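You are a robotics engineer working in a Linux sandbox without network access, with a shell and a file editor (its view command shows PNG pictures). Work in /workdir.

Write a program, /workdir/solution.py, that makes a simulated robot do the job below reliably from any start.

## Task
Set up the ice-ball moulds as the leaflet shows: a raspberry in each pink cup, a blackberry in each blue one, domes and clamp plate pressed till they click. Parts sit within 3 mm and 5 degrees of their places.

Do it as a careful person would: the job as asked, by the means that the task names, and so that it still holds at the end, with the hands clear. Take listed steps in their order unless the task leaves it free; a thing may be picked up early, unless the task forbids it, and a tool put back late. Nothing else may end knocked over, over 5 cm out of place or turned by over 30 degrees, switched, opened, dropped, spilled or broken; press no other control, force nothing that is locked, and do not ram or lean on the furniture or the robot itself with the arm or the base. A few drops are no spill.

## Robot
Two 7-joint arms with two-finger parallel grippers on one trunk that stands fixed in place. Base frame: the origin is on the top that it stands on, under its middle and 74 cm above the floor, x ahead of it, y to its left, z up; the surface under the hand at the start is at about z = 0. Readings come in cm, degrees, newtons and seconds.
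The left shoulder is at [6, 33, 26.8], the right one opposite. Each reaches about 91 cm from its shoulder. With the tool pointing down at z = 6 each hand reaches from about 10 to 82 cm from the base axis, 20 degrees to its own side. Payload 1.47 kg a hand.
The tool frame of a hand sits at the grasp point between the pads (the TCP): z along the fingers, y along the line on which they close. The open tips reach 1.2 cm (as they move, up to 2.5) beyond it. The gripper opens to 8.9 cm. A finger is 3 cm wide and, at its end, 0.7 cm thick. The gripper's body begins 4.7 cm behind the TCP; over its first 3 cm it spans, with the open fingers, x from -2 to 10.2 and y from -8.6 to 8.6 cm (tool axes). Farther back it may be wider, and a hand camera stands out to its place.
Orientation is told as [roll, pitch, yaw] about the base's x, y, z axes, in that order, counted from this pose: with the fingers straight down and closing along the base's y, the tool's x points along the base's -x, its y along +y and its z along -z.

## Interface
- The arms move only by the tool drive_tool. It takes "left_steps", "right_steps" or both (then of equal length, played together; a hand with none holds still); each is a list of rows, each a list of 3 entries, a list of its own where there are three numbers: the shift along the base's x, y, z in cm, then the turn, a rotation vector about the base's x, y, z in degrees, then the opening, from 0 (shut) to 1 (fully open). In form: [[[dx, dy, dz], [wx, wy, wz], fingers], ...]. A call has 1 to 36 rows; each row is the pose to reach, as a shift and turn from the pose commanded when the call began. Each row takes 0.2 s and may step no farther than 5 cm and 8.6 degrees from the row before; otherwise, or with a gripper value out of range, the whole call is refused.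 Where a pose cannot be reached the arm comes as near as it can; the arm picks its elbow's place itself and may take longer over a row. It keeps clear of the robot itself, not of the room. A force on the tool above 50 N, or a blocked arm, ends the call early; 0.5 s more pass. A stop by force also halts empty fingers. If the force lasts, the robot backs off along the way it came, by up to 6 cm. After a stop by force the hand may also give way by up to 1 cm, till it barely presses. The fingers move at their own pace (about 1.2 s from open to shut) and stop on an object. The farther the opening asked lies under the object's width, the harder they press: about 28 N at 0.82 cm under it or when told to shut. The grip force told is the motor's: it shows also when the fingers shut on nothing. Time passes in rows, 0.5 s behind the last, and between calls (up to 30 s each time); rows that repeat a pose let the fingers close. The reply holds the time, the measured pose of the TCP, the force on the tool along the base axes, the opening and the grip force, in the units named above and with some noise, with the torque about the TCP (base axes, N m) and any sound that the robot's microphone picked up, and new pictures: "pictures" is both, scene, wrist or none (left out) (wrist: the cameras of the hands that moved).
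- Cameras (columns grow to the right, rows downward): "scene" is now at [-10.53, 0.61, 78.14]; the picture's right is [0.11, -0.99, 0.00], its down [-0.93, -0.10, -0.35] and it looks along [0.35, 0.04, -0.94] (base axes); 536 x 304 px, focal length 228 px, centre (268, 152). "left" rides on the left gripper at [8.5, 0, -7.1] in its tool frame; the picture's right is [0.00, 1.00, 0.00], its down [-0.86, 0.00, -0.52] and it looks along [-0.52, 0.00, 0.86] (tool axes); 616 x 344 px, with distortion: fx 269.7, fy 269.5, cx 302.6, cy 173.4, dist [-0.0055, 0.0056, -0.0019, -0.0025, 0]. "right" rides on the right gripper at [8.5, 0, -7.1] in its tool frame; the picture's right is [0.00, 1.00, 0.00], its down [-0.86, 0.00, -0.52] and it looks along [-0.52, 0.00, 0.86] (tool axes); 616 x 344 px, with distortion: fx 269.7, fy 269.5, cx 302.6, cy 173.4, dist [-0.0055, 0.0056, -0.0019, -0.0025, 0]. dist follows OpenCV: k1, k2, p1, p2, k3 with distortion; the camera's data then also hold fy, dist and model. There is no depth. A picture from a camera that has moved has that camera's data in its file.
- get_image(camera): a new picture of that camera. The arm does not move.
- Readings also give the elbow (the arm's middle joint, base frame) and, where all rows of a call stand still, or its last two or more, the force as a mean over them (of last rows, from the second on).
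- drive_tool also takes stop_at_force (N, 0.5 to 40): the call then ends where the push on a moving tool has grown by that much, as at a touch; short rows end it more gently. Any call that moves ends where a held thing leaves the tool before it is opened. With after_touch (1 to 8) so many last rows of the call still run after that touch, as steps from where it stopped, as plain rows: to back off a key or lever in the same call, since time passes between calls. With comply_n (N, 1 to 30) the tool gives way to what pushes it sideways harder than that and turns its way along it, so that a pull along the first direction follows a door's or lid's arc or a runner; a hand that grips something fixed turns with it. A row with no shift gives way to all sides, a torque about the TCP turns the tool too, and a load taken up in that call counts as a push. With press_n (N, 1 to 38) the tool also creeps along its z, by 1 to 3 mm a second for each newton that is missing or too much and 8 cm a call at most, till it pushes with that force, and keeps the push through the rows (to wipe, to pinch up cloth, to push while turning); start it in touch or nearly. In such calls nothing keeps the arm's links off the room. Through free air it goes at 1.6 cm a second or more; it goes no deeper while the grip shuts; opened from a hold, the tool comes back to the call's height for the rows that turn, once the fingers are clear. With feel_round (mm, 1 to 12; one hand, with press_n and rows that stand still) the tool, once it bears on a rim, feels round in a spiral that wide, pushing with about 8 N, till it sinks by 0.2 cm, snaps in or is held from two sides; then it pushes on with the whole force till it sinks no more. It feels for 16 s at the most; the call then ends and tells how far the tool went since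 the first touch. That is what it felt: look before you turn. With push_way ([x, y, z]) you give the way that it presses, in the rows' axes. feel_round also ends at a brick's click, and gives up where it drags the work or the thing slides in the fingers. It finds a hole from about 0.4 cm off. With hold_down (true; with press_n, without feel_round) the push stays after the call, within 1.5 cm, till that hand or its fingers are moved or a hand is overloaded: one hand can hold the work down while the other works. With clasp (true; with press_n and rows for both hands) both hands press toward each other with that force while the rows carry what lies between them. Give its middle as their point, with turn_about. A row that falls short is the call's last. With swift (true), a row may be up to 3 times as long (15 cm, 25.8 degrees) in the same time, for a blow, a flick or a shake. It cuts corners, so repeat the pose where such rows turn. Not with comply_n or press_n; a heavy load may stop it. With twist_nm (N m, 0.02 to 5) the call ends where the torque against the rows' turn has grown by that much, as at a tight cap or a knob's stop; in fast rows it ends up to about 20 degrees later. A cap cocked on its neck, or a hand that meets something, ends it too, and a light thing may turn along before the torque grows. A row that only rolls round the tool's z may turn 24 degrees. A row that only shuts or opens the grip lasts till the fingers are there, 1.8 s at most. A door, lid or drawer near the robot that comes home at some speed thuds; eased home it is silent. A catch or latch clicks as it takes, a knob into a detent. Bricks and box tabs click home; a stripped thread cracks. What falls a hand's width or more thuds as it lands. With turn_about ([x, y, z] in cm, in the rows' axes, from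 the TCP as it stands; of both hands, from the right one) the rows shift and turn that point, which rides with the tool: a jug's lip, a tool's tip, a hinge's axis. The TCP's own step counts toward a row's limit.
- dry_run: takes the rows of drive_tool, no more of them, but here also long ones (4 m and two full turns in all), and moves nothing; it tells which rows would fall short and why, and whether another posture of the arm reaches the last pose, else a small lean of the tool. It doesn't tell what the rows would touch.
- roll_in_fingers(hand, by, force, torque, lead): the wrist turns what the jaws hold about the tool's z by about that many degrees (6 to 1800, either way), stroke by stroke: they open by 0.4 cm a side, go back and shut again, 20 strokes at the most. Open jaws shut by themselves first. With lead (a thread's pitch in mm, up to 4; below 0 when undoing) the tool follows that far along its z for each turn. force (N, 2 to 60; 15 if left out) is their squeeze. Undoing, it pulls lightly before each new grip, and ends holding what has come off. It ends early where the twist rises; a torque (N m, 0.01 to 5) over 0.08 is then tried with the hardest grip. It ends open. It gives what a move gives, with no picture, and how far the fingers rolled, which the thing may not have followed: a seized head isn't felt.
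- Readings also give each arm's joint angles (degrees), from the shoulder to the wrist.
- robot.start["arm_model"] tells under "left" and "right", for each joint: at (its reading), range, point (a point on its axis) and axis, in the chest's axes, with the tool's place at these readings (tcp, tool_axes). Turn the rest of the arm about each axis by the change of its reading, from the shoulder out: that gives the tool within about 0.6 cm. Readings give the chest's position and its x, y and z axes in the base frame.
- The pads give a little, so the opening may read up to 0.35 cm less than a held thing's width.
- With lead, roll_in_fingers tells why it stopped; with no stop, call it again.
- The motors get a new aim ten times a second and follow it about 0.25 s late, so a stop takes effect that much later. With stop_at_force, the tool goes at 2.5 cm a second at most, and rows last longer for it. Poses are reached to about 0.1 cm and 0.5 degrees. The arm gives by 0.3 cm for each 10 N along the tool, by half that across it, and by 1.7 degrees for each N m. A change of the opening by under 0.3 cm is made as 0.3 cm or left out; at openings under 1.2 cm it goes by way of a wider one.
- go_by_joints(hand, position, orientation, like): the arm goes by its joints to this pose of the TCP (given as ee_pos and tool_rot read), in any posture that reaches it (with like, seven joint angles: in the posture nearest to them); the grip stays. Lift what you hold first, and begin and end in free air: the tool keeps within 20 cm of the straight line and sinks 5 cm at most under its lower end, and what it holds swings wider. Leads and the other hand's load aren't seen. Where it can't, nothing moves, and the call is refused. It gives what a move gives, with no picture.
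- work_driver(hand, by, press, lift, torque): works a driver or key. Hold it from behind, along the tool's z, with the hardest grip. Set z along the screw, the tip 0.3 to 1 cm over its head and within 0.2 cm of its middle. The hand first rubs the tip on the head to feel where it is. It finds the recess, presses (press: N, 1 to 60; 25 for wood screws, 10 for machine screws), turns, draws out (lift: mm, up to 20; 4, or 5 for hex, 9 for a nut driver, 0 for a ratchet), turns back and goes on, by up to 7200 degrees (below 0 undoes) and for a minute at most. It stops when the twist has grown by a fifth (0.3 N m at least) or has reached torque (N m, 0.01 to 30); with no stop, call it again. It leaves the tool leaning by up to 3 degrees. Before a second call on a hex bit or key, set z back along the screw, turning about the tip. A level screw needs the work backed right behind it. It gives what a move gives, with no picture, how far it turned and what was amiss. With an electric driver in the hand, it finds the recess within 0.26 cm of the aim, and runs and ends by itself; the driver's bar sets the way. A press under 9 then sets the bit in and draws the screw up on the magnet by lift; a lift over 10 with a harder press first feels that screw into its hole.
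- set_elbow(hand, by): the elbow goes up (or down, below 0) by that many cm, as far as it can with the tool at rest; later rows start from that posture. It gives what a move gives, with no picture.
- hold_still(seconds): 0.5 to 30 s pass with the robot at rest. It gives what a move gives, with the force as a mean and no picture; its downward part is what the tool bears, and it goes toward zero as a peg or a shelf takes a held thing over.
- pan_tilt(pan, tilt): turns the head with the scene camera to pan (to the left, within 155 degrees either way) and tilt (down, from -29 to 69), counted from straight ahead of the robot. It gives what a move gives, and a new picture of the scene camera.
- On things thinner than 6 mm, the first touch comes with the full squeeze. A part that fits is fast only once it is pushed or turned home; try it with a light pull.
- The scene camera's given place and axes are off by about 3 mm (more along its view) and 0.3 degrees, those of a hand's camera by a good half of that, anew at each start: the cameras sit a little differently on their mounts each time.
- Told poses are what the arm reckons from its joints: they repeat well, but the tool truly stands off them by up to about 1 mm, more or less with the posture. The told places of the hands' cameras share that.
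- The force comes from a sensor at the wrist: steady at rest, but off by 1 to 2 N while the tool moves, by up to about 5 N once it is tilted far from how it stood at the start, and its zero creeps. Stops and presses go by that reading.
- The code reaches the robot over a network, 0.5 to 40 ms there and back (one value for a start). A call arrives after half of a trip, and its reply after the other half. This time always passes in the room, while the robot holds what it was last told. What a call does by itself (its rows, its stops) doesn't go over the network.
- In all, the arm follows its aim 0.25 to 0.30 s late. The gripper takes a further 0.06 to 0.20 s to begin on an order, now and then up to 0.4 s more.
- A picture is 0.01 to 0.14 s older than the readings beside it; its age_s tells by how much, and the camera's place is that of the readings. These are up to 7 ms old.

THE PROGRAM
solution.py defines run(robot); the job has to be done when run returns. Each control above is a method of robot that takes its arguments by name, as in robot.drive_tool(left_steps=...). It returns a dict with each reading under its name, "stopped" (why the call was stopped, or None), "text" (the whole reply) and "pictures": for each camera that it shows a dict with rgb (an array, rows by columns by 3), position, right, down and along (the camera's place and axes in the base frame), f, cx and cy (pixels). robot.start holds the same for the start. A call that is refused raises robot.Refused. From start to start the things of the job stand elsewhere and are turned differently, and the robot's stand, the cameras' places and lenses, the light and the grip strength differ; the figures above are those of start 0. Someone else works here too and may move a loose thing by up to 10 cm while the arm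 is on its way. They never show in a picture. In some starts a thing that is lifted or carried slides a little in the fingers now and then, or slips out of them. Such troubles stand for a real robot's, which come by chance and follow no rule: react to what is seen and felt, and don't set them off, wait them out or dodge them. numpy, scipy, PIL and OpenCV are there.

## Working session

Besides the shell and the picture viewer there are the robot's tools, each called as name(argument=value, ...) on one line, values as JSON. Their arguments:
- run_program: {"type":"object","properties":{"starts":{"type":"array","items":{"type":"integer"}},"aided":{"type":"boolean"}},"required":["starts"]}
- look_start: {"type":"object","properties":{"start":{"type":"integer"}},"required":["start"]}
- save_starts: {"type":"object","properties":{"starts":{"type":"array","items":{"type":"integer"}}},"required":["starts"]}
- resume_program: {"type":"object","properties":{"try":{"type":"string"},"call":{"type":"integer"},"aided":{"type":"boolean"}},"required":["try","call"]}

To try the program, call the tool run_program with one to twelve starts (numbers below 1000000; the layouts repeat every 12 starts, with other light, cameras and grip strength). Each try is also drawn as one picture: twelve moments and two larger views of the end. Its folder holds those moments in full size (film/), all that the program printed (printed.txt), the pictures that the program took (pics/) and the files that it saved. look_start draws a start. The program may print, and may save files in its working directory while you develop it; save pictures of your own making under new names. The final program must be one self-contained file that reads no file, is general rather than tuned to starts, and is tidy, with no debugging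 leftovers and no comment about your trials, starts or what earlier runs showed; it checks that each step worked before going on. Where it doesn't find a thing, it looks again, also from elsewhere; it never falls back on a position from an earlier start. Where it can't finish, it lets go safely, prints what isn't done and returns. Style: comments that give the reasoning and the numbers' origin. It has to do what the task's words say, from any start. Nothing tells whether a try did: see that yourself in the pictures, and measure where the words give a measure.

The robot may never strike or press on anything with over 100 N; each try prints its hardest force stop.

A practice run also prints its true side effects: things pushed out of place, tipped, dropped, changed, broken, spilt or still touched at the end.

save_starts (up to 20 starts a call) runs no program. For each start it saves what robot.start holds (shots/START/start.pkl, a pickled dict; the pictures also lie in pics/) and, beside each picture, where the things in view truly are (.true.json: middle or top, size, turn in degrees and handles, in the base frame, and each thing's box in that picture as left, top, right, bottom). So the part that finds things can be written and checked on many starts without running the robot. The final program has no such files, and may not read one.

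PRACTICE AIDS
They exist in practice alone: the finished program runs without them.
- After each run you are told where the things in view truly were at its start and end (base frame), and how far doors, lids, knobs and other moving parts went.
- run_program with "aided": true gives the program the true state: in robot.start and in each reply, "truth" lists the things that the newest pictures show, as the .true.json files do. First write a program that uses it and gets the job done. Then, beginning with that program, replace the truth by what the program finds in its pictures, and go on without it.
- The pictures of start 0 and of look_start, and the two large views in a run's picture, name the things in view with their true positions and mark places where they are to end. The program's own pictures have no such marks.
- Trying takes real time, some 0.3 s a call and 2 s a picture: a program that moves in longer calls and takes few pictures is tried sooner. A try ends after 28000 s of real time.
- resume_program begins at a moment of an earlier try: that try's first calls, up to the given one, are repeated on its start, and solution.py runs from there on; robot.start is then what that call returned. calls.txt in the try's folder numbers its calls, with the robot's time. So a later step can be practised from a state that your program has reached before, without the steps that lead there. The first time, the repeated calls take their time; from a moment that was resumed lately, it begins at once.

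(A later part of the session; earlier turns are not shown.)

View /workdir/view/a.png

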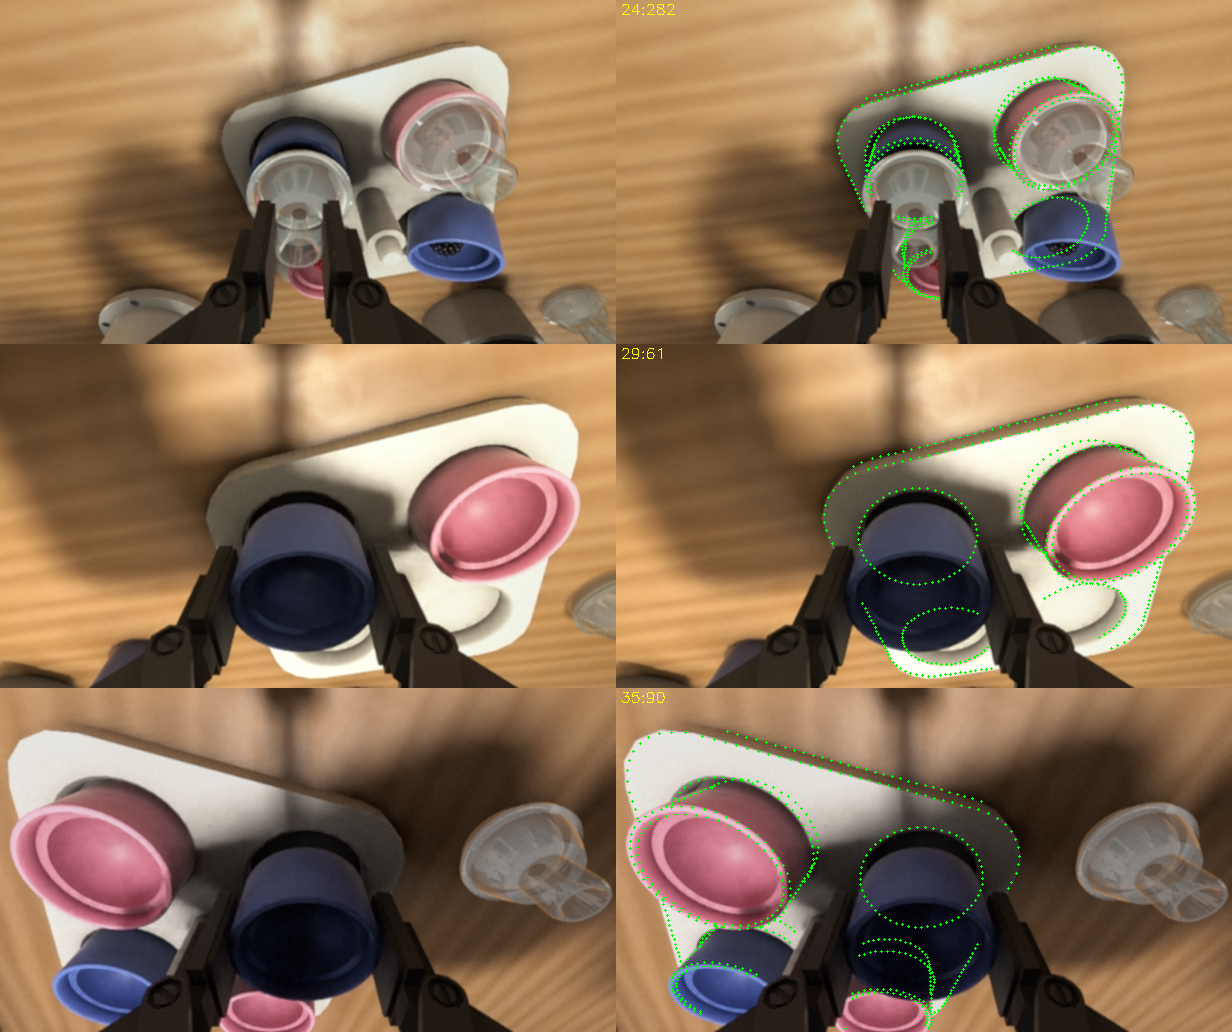

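```bash
cd /workdir; ls; ls dev; wc -l src/*.py
```

```text
dev
pics
runs
shots
solution.py
src
start0
view
ba.py
build.py
c1.py
dump.py
e1.py
e2.py
e3.py
e4.py
e5.py
ed.py
ends.py
f1.py
f2.py
f3.py
f4.py
f5.py
fake.py
h1.py
h2.py
inh.py
k1.py
k2.py
kin0.py
l1.py
logs.py
m1.py
m2.py
m3.py
m4.py
m5.py
m6.py
m7.py
mont.py
p1.py
q1.py
q2.py
q3.py
q4.py
r1.py
r2.py
replay.py
t1.py
t2.py
t3.py
t4.py
t5.py
t6.py
t7.py
tail.py
v1.py
vis0.py
x_berry.py
x_head.py
x_joint.py
xlib.py
   90 src/a_head.py
  165 src/b_parts.py
  255 src/c_arm.py
  413 src/d_see.py
  118 src/e_body.py
  113 src/f_map.py
  211 src/g_scout.py
  465 src/h_job.py
 1830 total
```

```bash
cd /workdir; cat src/a_head.py src/b_parts.py src/c_arm.py
```

```text
"""Sets up the ice-ball moulds in the leaflet's order: cups, berries, domes, clamp plate.

The head and hand cameras first map the table.  Each part is then looked at from close by, picked
up, measured in the fingers, set down by sight and touch, and checked.  Long moves are planned in
joint space, since the robot itself does not keep clear of the room.

Lengths are in cm, angles in degrees, forces in N; places are in the base frame.
"""
from contextlib import suppress
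from dataclasses import dataclass, field
from itertools import product

import cv2
import numpy as np
from scipy.ndimage import map_coordinates, maximum_filter
from scipy.optimize import least_squares
from scipy.spatial.transform import Rotation

HANDS = ('left', 'right')
UP = np.array([0.0, 0.0, 1.0])
FINGERS_DOWN = np.diag([-1.0, 1.0, -1.0])   # tool axes at roll = pitch = yaw = 0
FULL_WIDTH = 8.88                           # the gripper's width at opening 1


class Trouble(Exception):
    """A step did not go as planned; the text says what was seen or felt."""


class Blocked(Trouble):
    """The work cannot be done from this side, but may be from another."""


class Misfit(Blocked):
    """The part does not go in as it is held; it has to be put back and taken anew."""


class NotFound(Trouble):
    """A search of the whole table did not find what is needed."""


def rz(angle):
    """Rotation matrices about z, for one angle or an array of them."""
    c, s = np.cos(np.radians(angle)), np.sin(np.radians(angle))
    o = np.zeros_like(c)
    return np.stack([c, -s, o, s, c, o, o, o, o + 1], -1).reshape(np.shape(c) + (3, 3))


def ry(angle):
    """Rotation matrices about y, for one angle or an array of them."""
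    c, s = np.cos(np.radians(angle)), np.sin(np.radians(angle))
    o = np.zeros_like(c)
    return np.stack([c, o, s, o, o + 1, o, -s, o, c], -1).reshape(np.shape(c) + (3, 3))


def turned(vector):
    """The rotation matrix of a rotation vector in degrees."""
    return Rotation.from_rotvec(vector, degrees=True).as_matrix()


def tool_axes(yaw, tilt):
    """Tool axes with a level closing line; a positive tilt raises the camera's side."""
    return rz(yaw) @ ry(tilt) @ FINGERS_DOWN


def heading(vector):
    return np.degrees(np.arctan2(vector[..., 1], vector[..., 0]))


def wrapped(angle, period=360):
    return (angle + period / 2) % period - period / 2


def length(vector):
    return np.linalg.norm(vector, axis=-1)


def ramp(value, zero, one):
    """0 at `zero`, 1 at `one`, linear between and level outside: a soft threshold."""
    return np.clip((value - zero) / (one - zero), 0, 1)


def lattice(*ranges):
    """All combinations of the given values, one in each row."""
    return np.stack(np.meshgrid(*ranges, indexing='ij'), -1).reshape(-1, len(ranges))


def circle(radius, z, count=48):
    return rz(np.arange(count) * 360 / count) @ np.array([radius, 0, z])


# ---------------------------------------------------------------------------------------------
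# The parts.  Sizes were measured in close-up pictures and by touch.  A part's own frame has its
# origin in the middle of its underside.

@dataclass(frozen=True)
class Shape:
    drums: tuple          # (x, y, radius, bottom, top) of drums that together hold the part
    solids: tuple = ()    # drums that lie inside it and so hide what is behind them
    rings: tuple = ()     # (x, y, radius, z) of round edges that show in pictures
    walls: tuple = ()     # (radius, bottom, top) of round walls, whose outline shows
    lines: tuple = ()     # (from, to) of straight edges, each with a twin at -y
    slab: tuple = ()      # (half side, corner radius, top) of a square base
    spot: tuple = ()      # seen from above: (height, radius inside it, ring of radii outside it)
    patch: tuple = ()     # (height, radius) of a ring on it that shows when it is in its place
    tips: float = 0       # height of the lowest point of the fingers as they hold it
    width: float = 0      # what the gripper then reads
    gape: float = 0       # the opening with which the fingers come down round it
    lean: float = 0       # the best tilt of the hand for it


WELLS = 4.3 * np.array([(1, 1), (-1, 1), (-1, -1), (1, -1)])   # also the plate's holes
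WELL_FLOOR = 0.4     # the heights at which the parts end: a cup in its well,
BERRY_SEAT = 1.1     # a berry in the cup's bowl,
DOME_SEAT = 3.3      # a dome that has clicked into its cup,
PLATE_SEAT = 6.0     # and the plate on the shoulder of the post
DISH_FLOOR = 0.4
# Upright fingers stop on the ledge in a cup, at 3.35, and a berry that falls from there topples.
# Leaning by 45 degrees, their corner has room to open this deep in the bowl: it falls 1 cm.
BOWL_REACH = 2.8

TRAY = Shape(drums=tuple((x, y, 5.1, 0, 1.5) for x, y in WELLS * 1.1)
             + ((0, 0, 1.05, 0, 6.0), (0, 0, 0.7, 0, 7.1)),
             solids=((0, 0, 1.0, 1.5, 5.95),),
             rings=tuple((x, y, 3.14, 1.52) for x, y in WELLS), slab=(8.79, 3.13, 1.52),
             spot=(1.0, 8.0, 12.0, 14.0))
CUP = Shape(drums=((0, 0, 2.9, 0, 3.6),), solids=((0, 0, 2.85, 0, 3.5),),
            rings=((0, 0, 2.9, 3.55), (0, 0, 2.65, 3.58), (0, 0, 2.9, 0)),
            walls=((2.9, 0.3, 3.3),),
            spot=(1.8, 2.7, 3.9, 4.9), patch=(3.0, 2.5), tips=1.3, width=5.76, gape=7.5)
BERRY = Shape(drums=((0, 0, 1.15, 0, 2.3),),
              spot=(1.15, 0.9, 1.5, 2.1), patch=(1.4, 0.55), tips=0.6, width=2.16, gape=3.7,
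              lean=45)
DOME = Shape(drums=((0, 0, 2.8, 0.3, 0.95), (0, 0, 2.4, 0, 1.7), (0, 0, 1.9, 0, 2.7),
                    (0, 0, 1.1, 0, 4.6)),
             solids=((0, 0, 2.45, 0, 0.7), (0, 0, 1.8, 0, 2.6), (0, 0, 1.0, 0, 4.3)),
             rings=((0, 0, 2.82, 0.81), (0, 0, 2.48, 0.92), (0, 0, 1.05, 4.45)),
             walls=((1.1, 3.0, 4.3),),
             spot=(1.1, 2.5, 3.6, 4.6), patch=(2.4, 1.6), tips=2.85, width=2.17, gape=4.4)
PLATE = Shape(drums=tuple((x, y, 3.4, 0, 0.4) for x, y in WELLS * 0.85) + ((0, 0, 1.4, 0, 3.4),),
              solids=((0, 0, 1.3, 0.4, 3.3),),
              rings=tuple((x, y, 1.28, 0.4) for x, y in WELLS) + ((0, 0, 1.2, 3.4),),
              slab=(6.28, 2.05, 0.4),
              spot=(0.4, 6.0, 8.5, 10.0), patch=(0.4, 4.0), tips=0.75, width=2.79, gape=5.0)
# The fully open fingers, in the tool frame: the tip, the outer side in two steps, and the pad.
FINGERS = Shape(drums=(), lines=(((1.5, 4.68, 1.03), (1.5, 5.15, 1.03)),
                                 ((1.5, 5.24, 0.9), (1.5, 5.24, -0.4)),
                                 ((1.5, 5.33, -0.9), (1.5, 5.33, -2.3)),
                                 ((1.1, 4.455, 1.0), (-0.9, 4.455, 1.0)),
                                 ((-1.5, 4.49, 0.3), (-1.5, 4.49, -1.7))))

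SHAPES = {'tray': TRAY, 'pink cup': CUP, 'blue cup': CUP, 'raspberry': BERRY,
          'blackberry': BERRY, 'dome': DOME, 'clamp plate': PLATE, 'fingers': FINGERS}
COUNTS = {'tray': 1, 'pink cup': 2, 'blue cup': 2, 'raspberry': 2, 'blackberry': 2, 'dome': 4,
          'clamp plate': 1}


def drum_hull(drum):
    x, y, radius, bottom, top = drum
    return np.vstack([circle(radius, bottom, 16), circle(radius, top, 16)]) + (x, y, 0)


@dataclass(eq=False)
class Thing:
    """A part and its pose."""
    kind: str
    place: np.ndarray
    axes: np.ndarray = field(default_factory=lambda: np.eye(3))
    score: float = 1.0   # how clearly it showed, 0 to 1
    doubt: float = 0.1   # how far off its place may be

    @property
    def shape(self):
        return SHAPES[self.kind]

    @property
    def yaw(self):
        return heading(self.axes[:, 0])

    def moved(self, place, axes=None):
        return Thing(self.kind, place, self.axes if axes is None else axes, self.score, self.doubt)

    def drums(self, which):
        drums = np.array(getattr(self.shape, which), float).reshape(-1, 5)
        drums[:, :2] = drums[:, :2] @ self.axes[:2, :2].T + self.place[:2]
        drums[:, 3:] += self.place[2]
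        return list(drums)

    def hulls(self):
        """Corner points of the convex pieces that make up the part."""
        shape = self.shape
        if shape is BERRY:
            pieces = [np.vstack([circle(1.12 * np.cos(a), 1.15 + 1.15 * np.sin(a), 12)
                                 for a in np.radians([-90, -55, -20, 20, 55, 90])])]
        else:
            pieces = [drum_hull(drum) for drum in shape.drums[4 * bool(shape.slab):]]
        if shape.slab:
            half, corner, top = shape.slab
            pieces.append(np.vstack([drum_hull((x, y, corner, 0, top))
                                     for x, y in np.sign(WELLS) * (half - corner)]))
        return [piece @ self.axes.T + self.place for piece in pieces]

    def outline(self, eye):
        """Points on the edges that the eye may see, and the edges' directions there."""
        shape, eye = self.shape, (eye - self.place) @ self.axes
        points, along = [], []
        for x, y, radius, z in shape.rings:
            ring = circle(radius, 0, int(16 + 12 * radius))
            points.append(ring + (x, y, z))
            along.append(np.cross(UP, ring) / radius)
        for radius, bottom, top in shape.walls:
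            aside = np.degrees(np.arccos(min(1, radius / length(eye[:2]))))
            for spoke in rz(heading(eye) + np.array([-aside, aside]))[..., 0]:
                points.append(radius * spoke + np.outer(np.arange(bottom, top, 0.3), UP))
                along.append(np.tile(UP, (len(points[-1]), 1)))
        for ends in shape.lines:
            for start, end in (np.array(ends), np.multiply(ends, (1, -1, 1))):
                points.append(np.linspace(start, end, 8))
                along.append(np.tile((end - start) / length(end - start), (8, 1)))
        if shape is BERRY:
            frame = np.linalg.svd((eye - 1.15 * UP)[None])[2][[1, 2, 0]]
            points.append(circle(1.08, 0.08, 36) @ frame + 1.15 * UP)
            along.append(np.cross(UP, circle(1, 0, 36)) @ frame)
        if shape.slab:
            half, corner, top = shape.slab
            steps = np.arange(corner - half, half - corner, 0.4)
            arc = circle(1, 0, 40)[1:10]
            side = np.vstack([np.c_[0 * steps + half, steps, 0 * steps],
                              corner * arc + (half - corner, half - corner, 0)])
            outward = np.vstack([np.tile((1, 0, 0), (len(steps), 1)), arc])
            for quarter in rz(np.arange(4) * 90.0):
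                edge, normal = side @ quarter.T, outward @ quarter.T
                # The foot of a side shows only where that side faces the eye.
                facing = ((eye - edge) * normal).sum(-1) > 0.15 * length(eye - edge)
                points += [edge + top * UP, edge[facing]]
                along += [np.cross(UP, normal), np.cross(UP, normal[facing])]
        return np.vstack(points) @ self.axes.T + self.place, np.vstack(along) @ self.axes.T


def in_frame(thing, place, axes):
    """The thing with its pose given in another frame."""
    return thing.moved((thing.place - place) @ axes, axes.T @ thing.axes)


def from_frame(thing, place, axes):
    return thing.moved(place + axes @ thing.place, axes @ thing.axes)


def drums_of(things, which='drums'):
    return [drum for thing in things for drum in thing.drums(which)]


def hulls_of(things):
    return [hull for thing in things for hull in thing.hulls()]


# ---------------------------------------------------------------------------------------------
# The arms.  For clearance, all that moves is a set of balls (x, y, z, radius) and all that stands
# is a set of upright drums (x, y, radius, bottom, top).  Sizes were measured in pictures.

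# Shoulder to elbow, elbow to wrist and wrist to TCP with all joints at zero (from arm_model).
UPPER_ARM = np.array([5.25, 0, 29.3])
FOREARM = np.array([-7.75, 0, 34.25])
WRIST = np.array([-7.6, 0, 24.7])

# The right arm's links, each in the frame after its joint; the left arm is the mirror image.
LINK_BALLS = [
    [(0, 0, z, 5.0) for z in (-22, -18, -13.5, -9, -4.5, 0)],
    [(0, 7, 0, 5.0), (0, 8, 6, 4.8), (0, 7, 12, 4.8), (0, 4, 15.5, 4.9), (0, 0, 15, 4.8),
     (0, 0, 19, 4.8)],
    [(-5.25, 0, -7, 4.6), (-3, 0, -3, 4.8), (0, 0.5, 0, 5.2)],
    [(0, -7.5, 0, 4.8), (-4, -7.5, 4, 4.8), (-7.75, -6.5, 8, 4.8), (-7.75, -1, 11, 4.6),
     (-7.75, 0, 15, 4.4), (-7.75, 0, 20, 4.2)],
    [(0, 0, -11, 4.2), (0, -4, -8, 3.8), (0, -6, -4, 3.5), (0, -5, 0, 3.8)],
    [(0, 0, 0, 4.2), (-4, 1, -2, 4.2), (-7.6, 0, -3, 4.2), (-7.6, 0, 3, 4.2), (-7.6, 0, 8, 4.0)]]

# Gripper body, the box on its back, the camera and its strut, in the tool frame.
HAND_BALLS = [(0, -2.8, -7, 2.5), (0, 0, -7, 2.4), (0, 2.8, -7, 2.5), (0, -1.8, -10.5, 3.4),
              (0, 1.8, -10.5, 3.4), (0, 0, -13.5, 3.9), (-3.8, 0, -9.2, 2.3),
              (5.8, 0, -11, 1.8), (9.2, 0, -8.1, 2.2)]

# The head's mast: foot, flat bracket with a disc at its rear, and the pole that leans back.
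MAST = ([(0, 0, 5, 0, 7), (0, 0, 3, 7, 10.5), (-8.5, 0, 3.5, 8.5, 10.5)]
        + [(x, 0, 2.9, 8.5, 10.5) for x in (-5.5, -2.8, 2.5, 4.8)]
        + [(-0.25 * (z - 10), 0, 2.7, z - 2, z + 2) for z in range(12, 72, 4)]
        + [(-15, 0, 9, 70, 86)])

# Joints 2 to 6 with the arm drawn in to within 26 cm of its column.
TUCKED = (-50, 0, 115, 0, 120)


def tip_reach(width):
    """How far the finger tips stand beyond the TCP: they swing on links 5.5 cm long."""
    return np.sqrt(5.5 ** 2 - (width / 2 - 0.9) ** 2) - 3.0


def finger_balls(width):
    """A finger is 3 wide, 0.7 thick at the tip and 1.25 behind it; the knuckle bulges out."""
    y, z, knuckle = width / 2, tip_reach(width), 4.3 + 0.33 * width
    one = np.array([(x, y + 0.35, z - 0.35, 0.35) for x in (-1.2, 0, 1.2)]
                   + [(x, y + 0.62, z - back, 0.65) for x in (-0.9, 0.9) for back in (1.7, 3)]
                   + [(0, y + 1.2, z - 4.6, 1.3), (0, (y + 1.2 + knuckle) / 2, z - 6, 1.4),
                      (0, knuckle, z - 7.4, 1.5)])
    return np.vstack([one, one * [1, -1, 1, 1]])


class Arm:
    """Kinematics of one arm; every method also takes arrays of postures."""

    def __init__(self, start, name):
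        model = start['arm_model'][name]
        side = np.sign(model['axis'][0][2])
        self.name = name
        self.shoulder = np.add(model['point'][0], start['chest position'])
        self.sign = np.array([side, 1, side, 1, side, 1, side])
        self.low, self.high = np.array(model['range'], float).T
        self.low[1] = -60   # go_by_joints leans the upper arm no further back, whatever its range
        self.links = [np.array(balls, float) * [1, side, 1, 1] for balls in LINK_BALLS]
        # The flange that the arm stands on, and the plugs behind it.
        x, y = self.shoulder[:2]
        self.foot = [(x, y, 6.4, 0, 1.5), (x - 6.5, y, 3, 0, 6)]

    def frames(self, q):
        """Origins and axes after each joint; the last frame is the tool's."""
        q = np.asarray(q, float) * self.sign
        axes = [rz(q[..., 0])]
        for joint in range(1, 7):
            axes.append(axes[-1] @ (ry if joint % 2 else rz)(q[..., joint]))
        axes[6] = axes[6] * [-1, -1, 1]
        elbow = self.shoulder + axes[2] @ UPPER_ARM
        wrist = elbow + axes[3] @ FOREARM
        shoulder = np.broadcast_to(self.shoulder, elbow.shape)
        return [shoulder, shoulder, elbow, elbow, wrist, wrist, wrist + axes[5] @ WRIST], axes

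    def tool(self, q):
        origins, axes = self.frames(q)
        return origins[6], axes[6]

    def centres(self, q, on_tool):
        """Centres of the links' balls, followed by those of the given balls on the tool."""
        origins, axes = self.frames(q)
        return np.concatenate([origin[..., None, :] + balls[:, :3] @ np.swapaxes(frame, -1, -2)
                               for origin, frame, balls
                               in zip(origins, axes, self.links + [on_tool])], -2)

    def balls(self, q, width):
        on_tool = np.vstack([HAND_BALLS, finger_balls(width)])
        return np.c_[self.centres(q, on_tool), np.vstack(self.links + [on_tool])[:, 3]]

    def solve(self, q, place, axes, rounds=8):
        """The postures next to q that reach the poses (damped least squares), and which do."""
        lever = 25.0   # weighs 25 cm like one radian
        for step in range(rounds + 1):
            origins, frames = self.frames(q)
            twist = np.cross(frames[6], axes, axis=-2).sum(-1) / 2
            error = np.concatenate([(place - origins[6]) / lever, twist], -1)
            if step == rounds:
                aligned = (frames[6] * axes).sum((-1, -2)) > 2.9
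                return q, aligned & (length(error) < 0.003)
            spins = [frames[j][..., 1 if j % 2 else 2] * self.sign[j] for j in range(7)]
            columns = np.stack([np.concatenate([np.cross(spin, origins[6] - origin) / lever,
                                                spin], -1)
                                for spin, origin in zip(spins, origins)], -1)
            rows = np.swapaxes(columns, -1, -2)
            change = rows @ np.linalg.solve(columns @ rows + 0.002 * np.eye(6), error[..., None])
            change = np.degrees(change[..., 0])
            change /= np.maximum(1, np.abs(change).max(-1, keepdims=True) / 25)
            q = np.clip(q + change, self.low + 5, self.high - 5)

    def postures(self, places, axes):
        """Several postures for each pose: elbow up or to either side, wrist plain or flipped.

        Returns the postures and, for each, the number of its pose.
        """
        seeds = [(0, 10, 0, 110, 0, 60, 0)]
        for s in (1, -1):
            seeds += [(35 * s, 20, -40 * s, 110, 15 * s, 60, 0),
                      (70 * s, 45, -80 * s, 120, 50 * s, 70, 0),
                      (25 * s, 50, -30 * s, 155, 130 * s, -40, 0),
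                      (0, 40, 0, 160, 160 * s, -25, 0)]
        index = np.repeat(np.arange(len(places)), len(seeds))
        places, axes = places[index], axes[index]
        q = np.tile(np.array(seeds, float), (len(index) // len(seeds), 1))
        q[:, 0] += heading(places - 20 * axes[..., 2] - self.shoulder)
        q *= self.sign
        roll = heading((axes[:, None, :, 0] @ self.tool(q)[1])[:, 0])
        q[:, 6] = roll * self.sign[6]
        q, reached = self.solve(q, places, axes, 20)
        return q[reached], index[reached]

    def strain(self, q):
        """A cost that is least for the upright elbow and mid-range joints, which the arm keeps."""
        spare = np.minimum(q - self.low, self.high - q)
        return (np.abs(q[..., 2]) / 60 + np.abs(q[..., 4]) / 60 + (q[..., 6] / 130) ** 2
                + 3 * (ramp(spare, 30, 5) ** 2).sum(-1))


def drum_gaps(points, drums):
    """Distance from each point to the nearest drum; below zero inside one."""
    drums = np.asarray(drums, np.float32)
    x, y, z = (points[..., k, None] for k in range(3))
    out = np.hypot(x - drums[:, 0], y - drums[:, 1]) - drums[:, 2]
    over = np.maximum(z - drums[:, 4], drums[:, 3] - z)
    return (np.hypot(np.maximum(out, 0), np.maximum(over, 0))
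            + np.minimum(np.maximum(out, over), 0)).min(-1)


def ball_gaps(points, centres, radii):
    """Distances from each point to each ball."""
    square = ((points ** 2).sum(-1)[..., :, None] + (centres ** 2).sum(-1)[..., None, :]
              - 2 * points @ np.swapaxes(centres, -1, -2))
    return np.sqrt(np.maximum(square, 0)) - radii


def travel(a, b):
    """How far apart two postures are; the joints near the hand count for less."""
    return length((a - b) * np.array([1, 1, 0.8, 0.8, 0.5, 0.5, 0.35]))


class Space:
    """The free room of one arm, with a given opening and load, while the other stands still."""

    ROBOT_MARGIN = 0.8   # extra room towards the robot's own parts, which it will not come near

    def __init__(self, arm, other_balls, room, drums, width, load, floor, shunned):
        """Hand and load stay above `floor`; the load also keeps out of the `shunned` drums."""
        self.arm, self.room, self.drums, self.shunned = arm, room, drums, shunned
        self.other = other_balls.astype(np.float32)
        groups = arm.links + [np.array(HAND_BALLS), finger_balls(width),
                              np.reshape(load, (-1, 4))]
        self.on_tool = np.vstack(groups[6:])
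        group = np.repeat(np.arange(9), [len(balls) for balls in groups])
        self.radii = np.vstack(groups)[:, 3].astype(np.float32)
        # The links' places are known to a centimetre or so, the fingers' to a millimetre.
        margin = np.array([0] + [1.2] * 5 + [0.6, 0.2, 0.2])[group]
        self.floor = np.array([1.4] * 6 + [max(floor, 1.4), floor, floor])[group]
        self.loaded = group == 8
        # The column only spins.  Balls can meet when three joints or more lie between them.
        self.moving, self.inner = group > 0, group < 4
        self.apart = np.where(np.minimum(group, 6)[:, None] - group[self.inner] >= 3, 0.0, 99)
        self.apart[:, group[self.inner] == 0] -= 2.3   # the robot gives the column a wider berth
        self.padded = self.radii + margin

    def slack(self, q):
        """The least clearance beyond the margins, for each posture."""
        points = self.arm.centres(q, self.on_tool).astype(np.float32)
        own = ball_gaps(points, points[..., self.inner, :], self.radii[self.inner]) + self.apart
        other = ball_gaps(points, self.other[:, :3], self.other[:, 3])
        robot = np.minimum(np.minimum(own.min(-1), other.min(-1)), drum_gaps(points, MAST))
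        gaps = np.minimum.reduce([robot - self.ROBOT_MARGIN, points[..., 2] - self.floor,
                                  drum_gaps(points, self.drums), self.room.gaps(points)])
        if len(self.shunned):
            gaps[..., self.loaded] = np.minimum(
                gaps[..., self.loaded], drum_gaps(points[..., self.loaded, :], self.shunned))
        return (gaps - self.padded)[..., self.moving].min(-1)

    def route(self, start, goal, random, refused):
        """Postures to pass on straight joint lines, or None.

        A tree of free lines grows from either end until the two meet; then corners are cut.
        """
        ends = np.array([start, goal])
        at_ends = self.slack(ends)

        def advance(a, b):
            """How far the line from a to b is free, as a share of it."""
            if any(travel(a, p) + travel(b, q) < 12 or travel(a, q) + travel(b, p) < 12
                   for p, q in refused):
                return 0
            line = np.linspace(a, b, int(travel(a, b) / 1.5) + 3)
            # 0.7 cm more than the margins is asked for, except close to a tight start or goal.
            asked = (at_ends - 0.15 + 0.04 * travel(line[:, None], ends)).min(-1)
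            free = self.slack(line) >= np.minimum(asked, 0.7)
            return 1 if free.all() else 0.7 * free.argmin() / len(line)

        def grow(tree, aim):
            """Adds the branch that gets as far as it can toward the aim; returns if it got there."""
            branch = min(tree, key=lambda branch: travel(branch[-1], aim))
            share = advance(branch[-1], aim)
            if share == 1 or share * travel(branch[-1], aim) > 5:
                tree.append(branch + [branch[-1] + share * (aim - branch[-1])])
            return share == 1

        if advance(start, goal) == 1:
            return [goal]
        trees = [[start]], [[goal]]
        for count in range(500):
            # Aims lie ever wider about the direct line, with the upper arm drawn back, which
            # lifts the hand; the wrist makes up for that, so that a load stays about level.
            # Some are tucked in: so the arm can swing past anything.
            spread = min(3 + count / 4, 45)
            line = start + np.clip(random.uniform(-0.3, 1.3), 0, 1) * (goal - start)
            aim = line + random.normal(0, spread, 7) * (1, 1, 0.3, 1, 0.2, 0.2, 1)
            aim[1] = max(aim[1] - random.uniform(0, 2 * spread), TUCKED[0])
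            aim[5] -= (aim - line)[[1, 3]].sum() * np.cos(np.radians(aim[4]))
            if count > 40 and random.random() < 0.3:
                aim[1:6] = TUCKED
            aim = np.clip(aim, self.arm.low + 8, self.arm.high - 8)
            one, other = trees[::1 if count % 2 else -1]
            size = len(one)
            grow(one, aim)
            if len(one) > size and grow(other, one[-1][-1]):
                ahead, path = trees[0][-1] + trees[1][-1][-2::-1], [start]
                while len(ahead) > 1:
                    ahead = ahead[next(k for k in range(len(ahead) - 1, 0, -1)
                                       if k == 1 or advance(ahead[0], ahead[k]) == 1):]
                    path.append(ahead[0])
                return path[1:]
        return None
```

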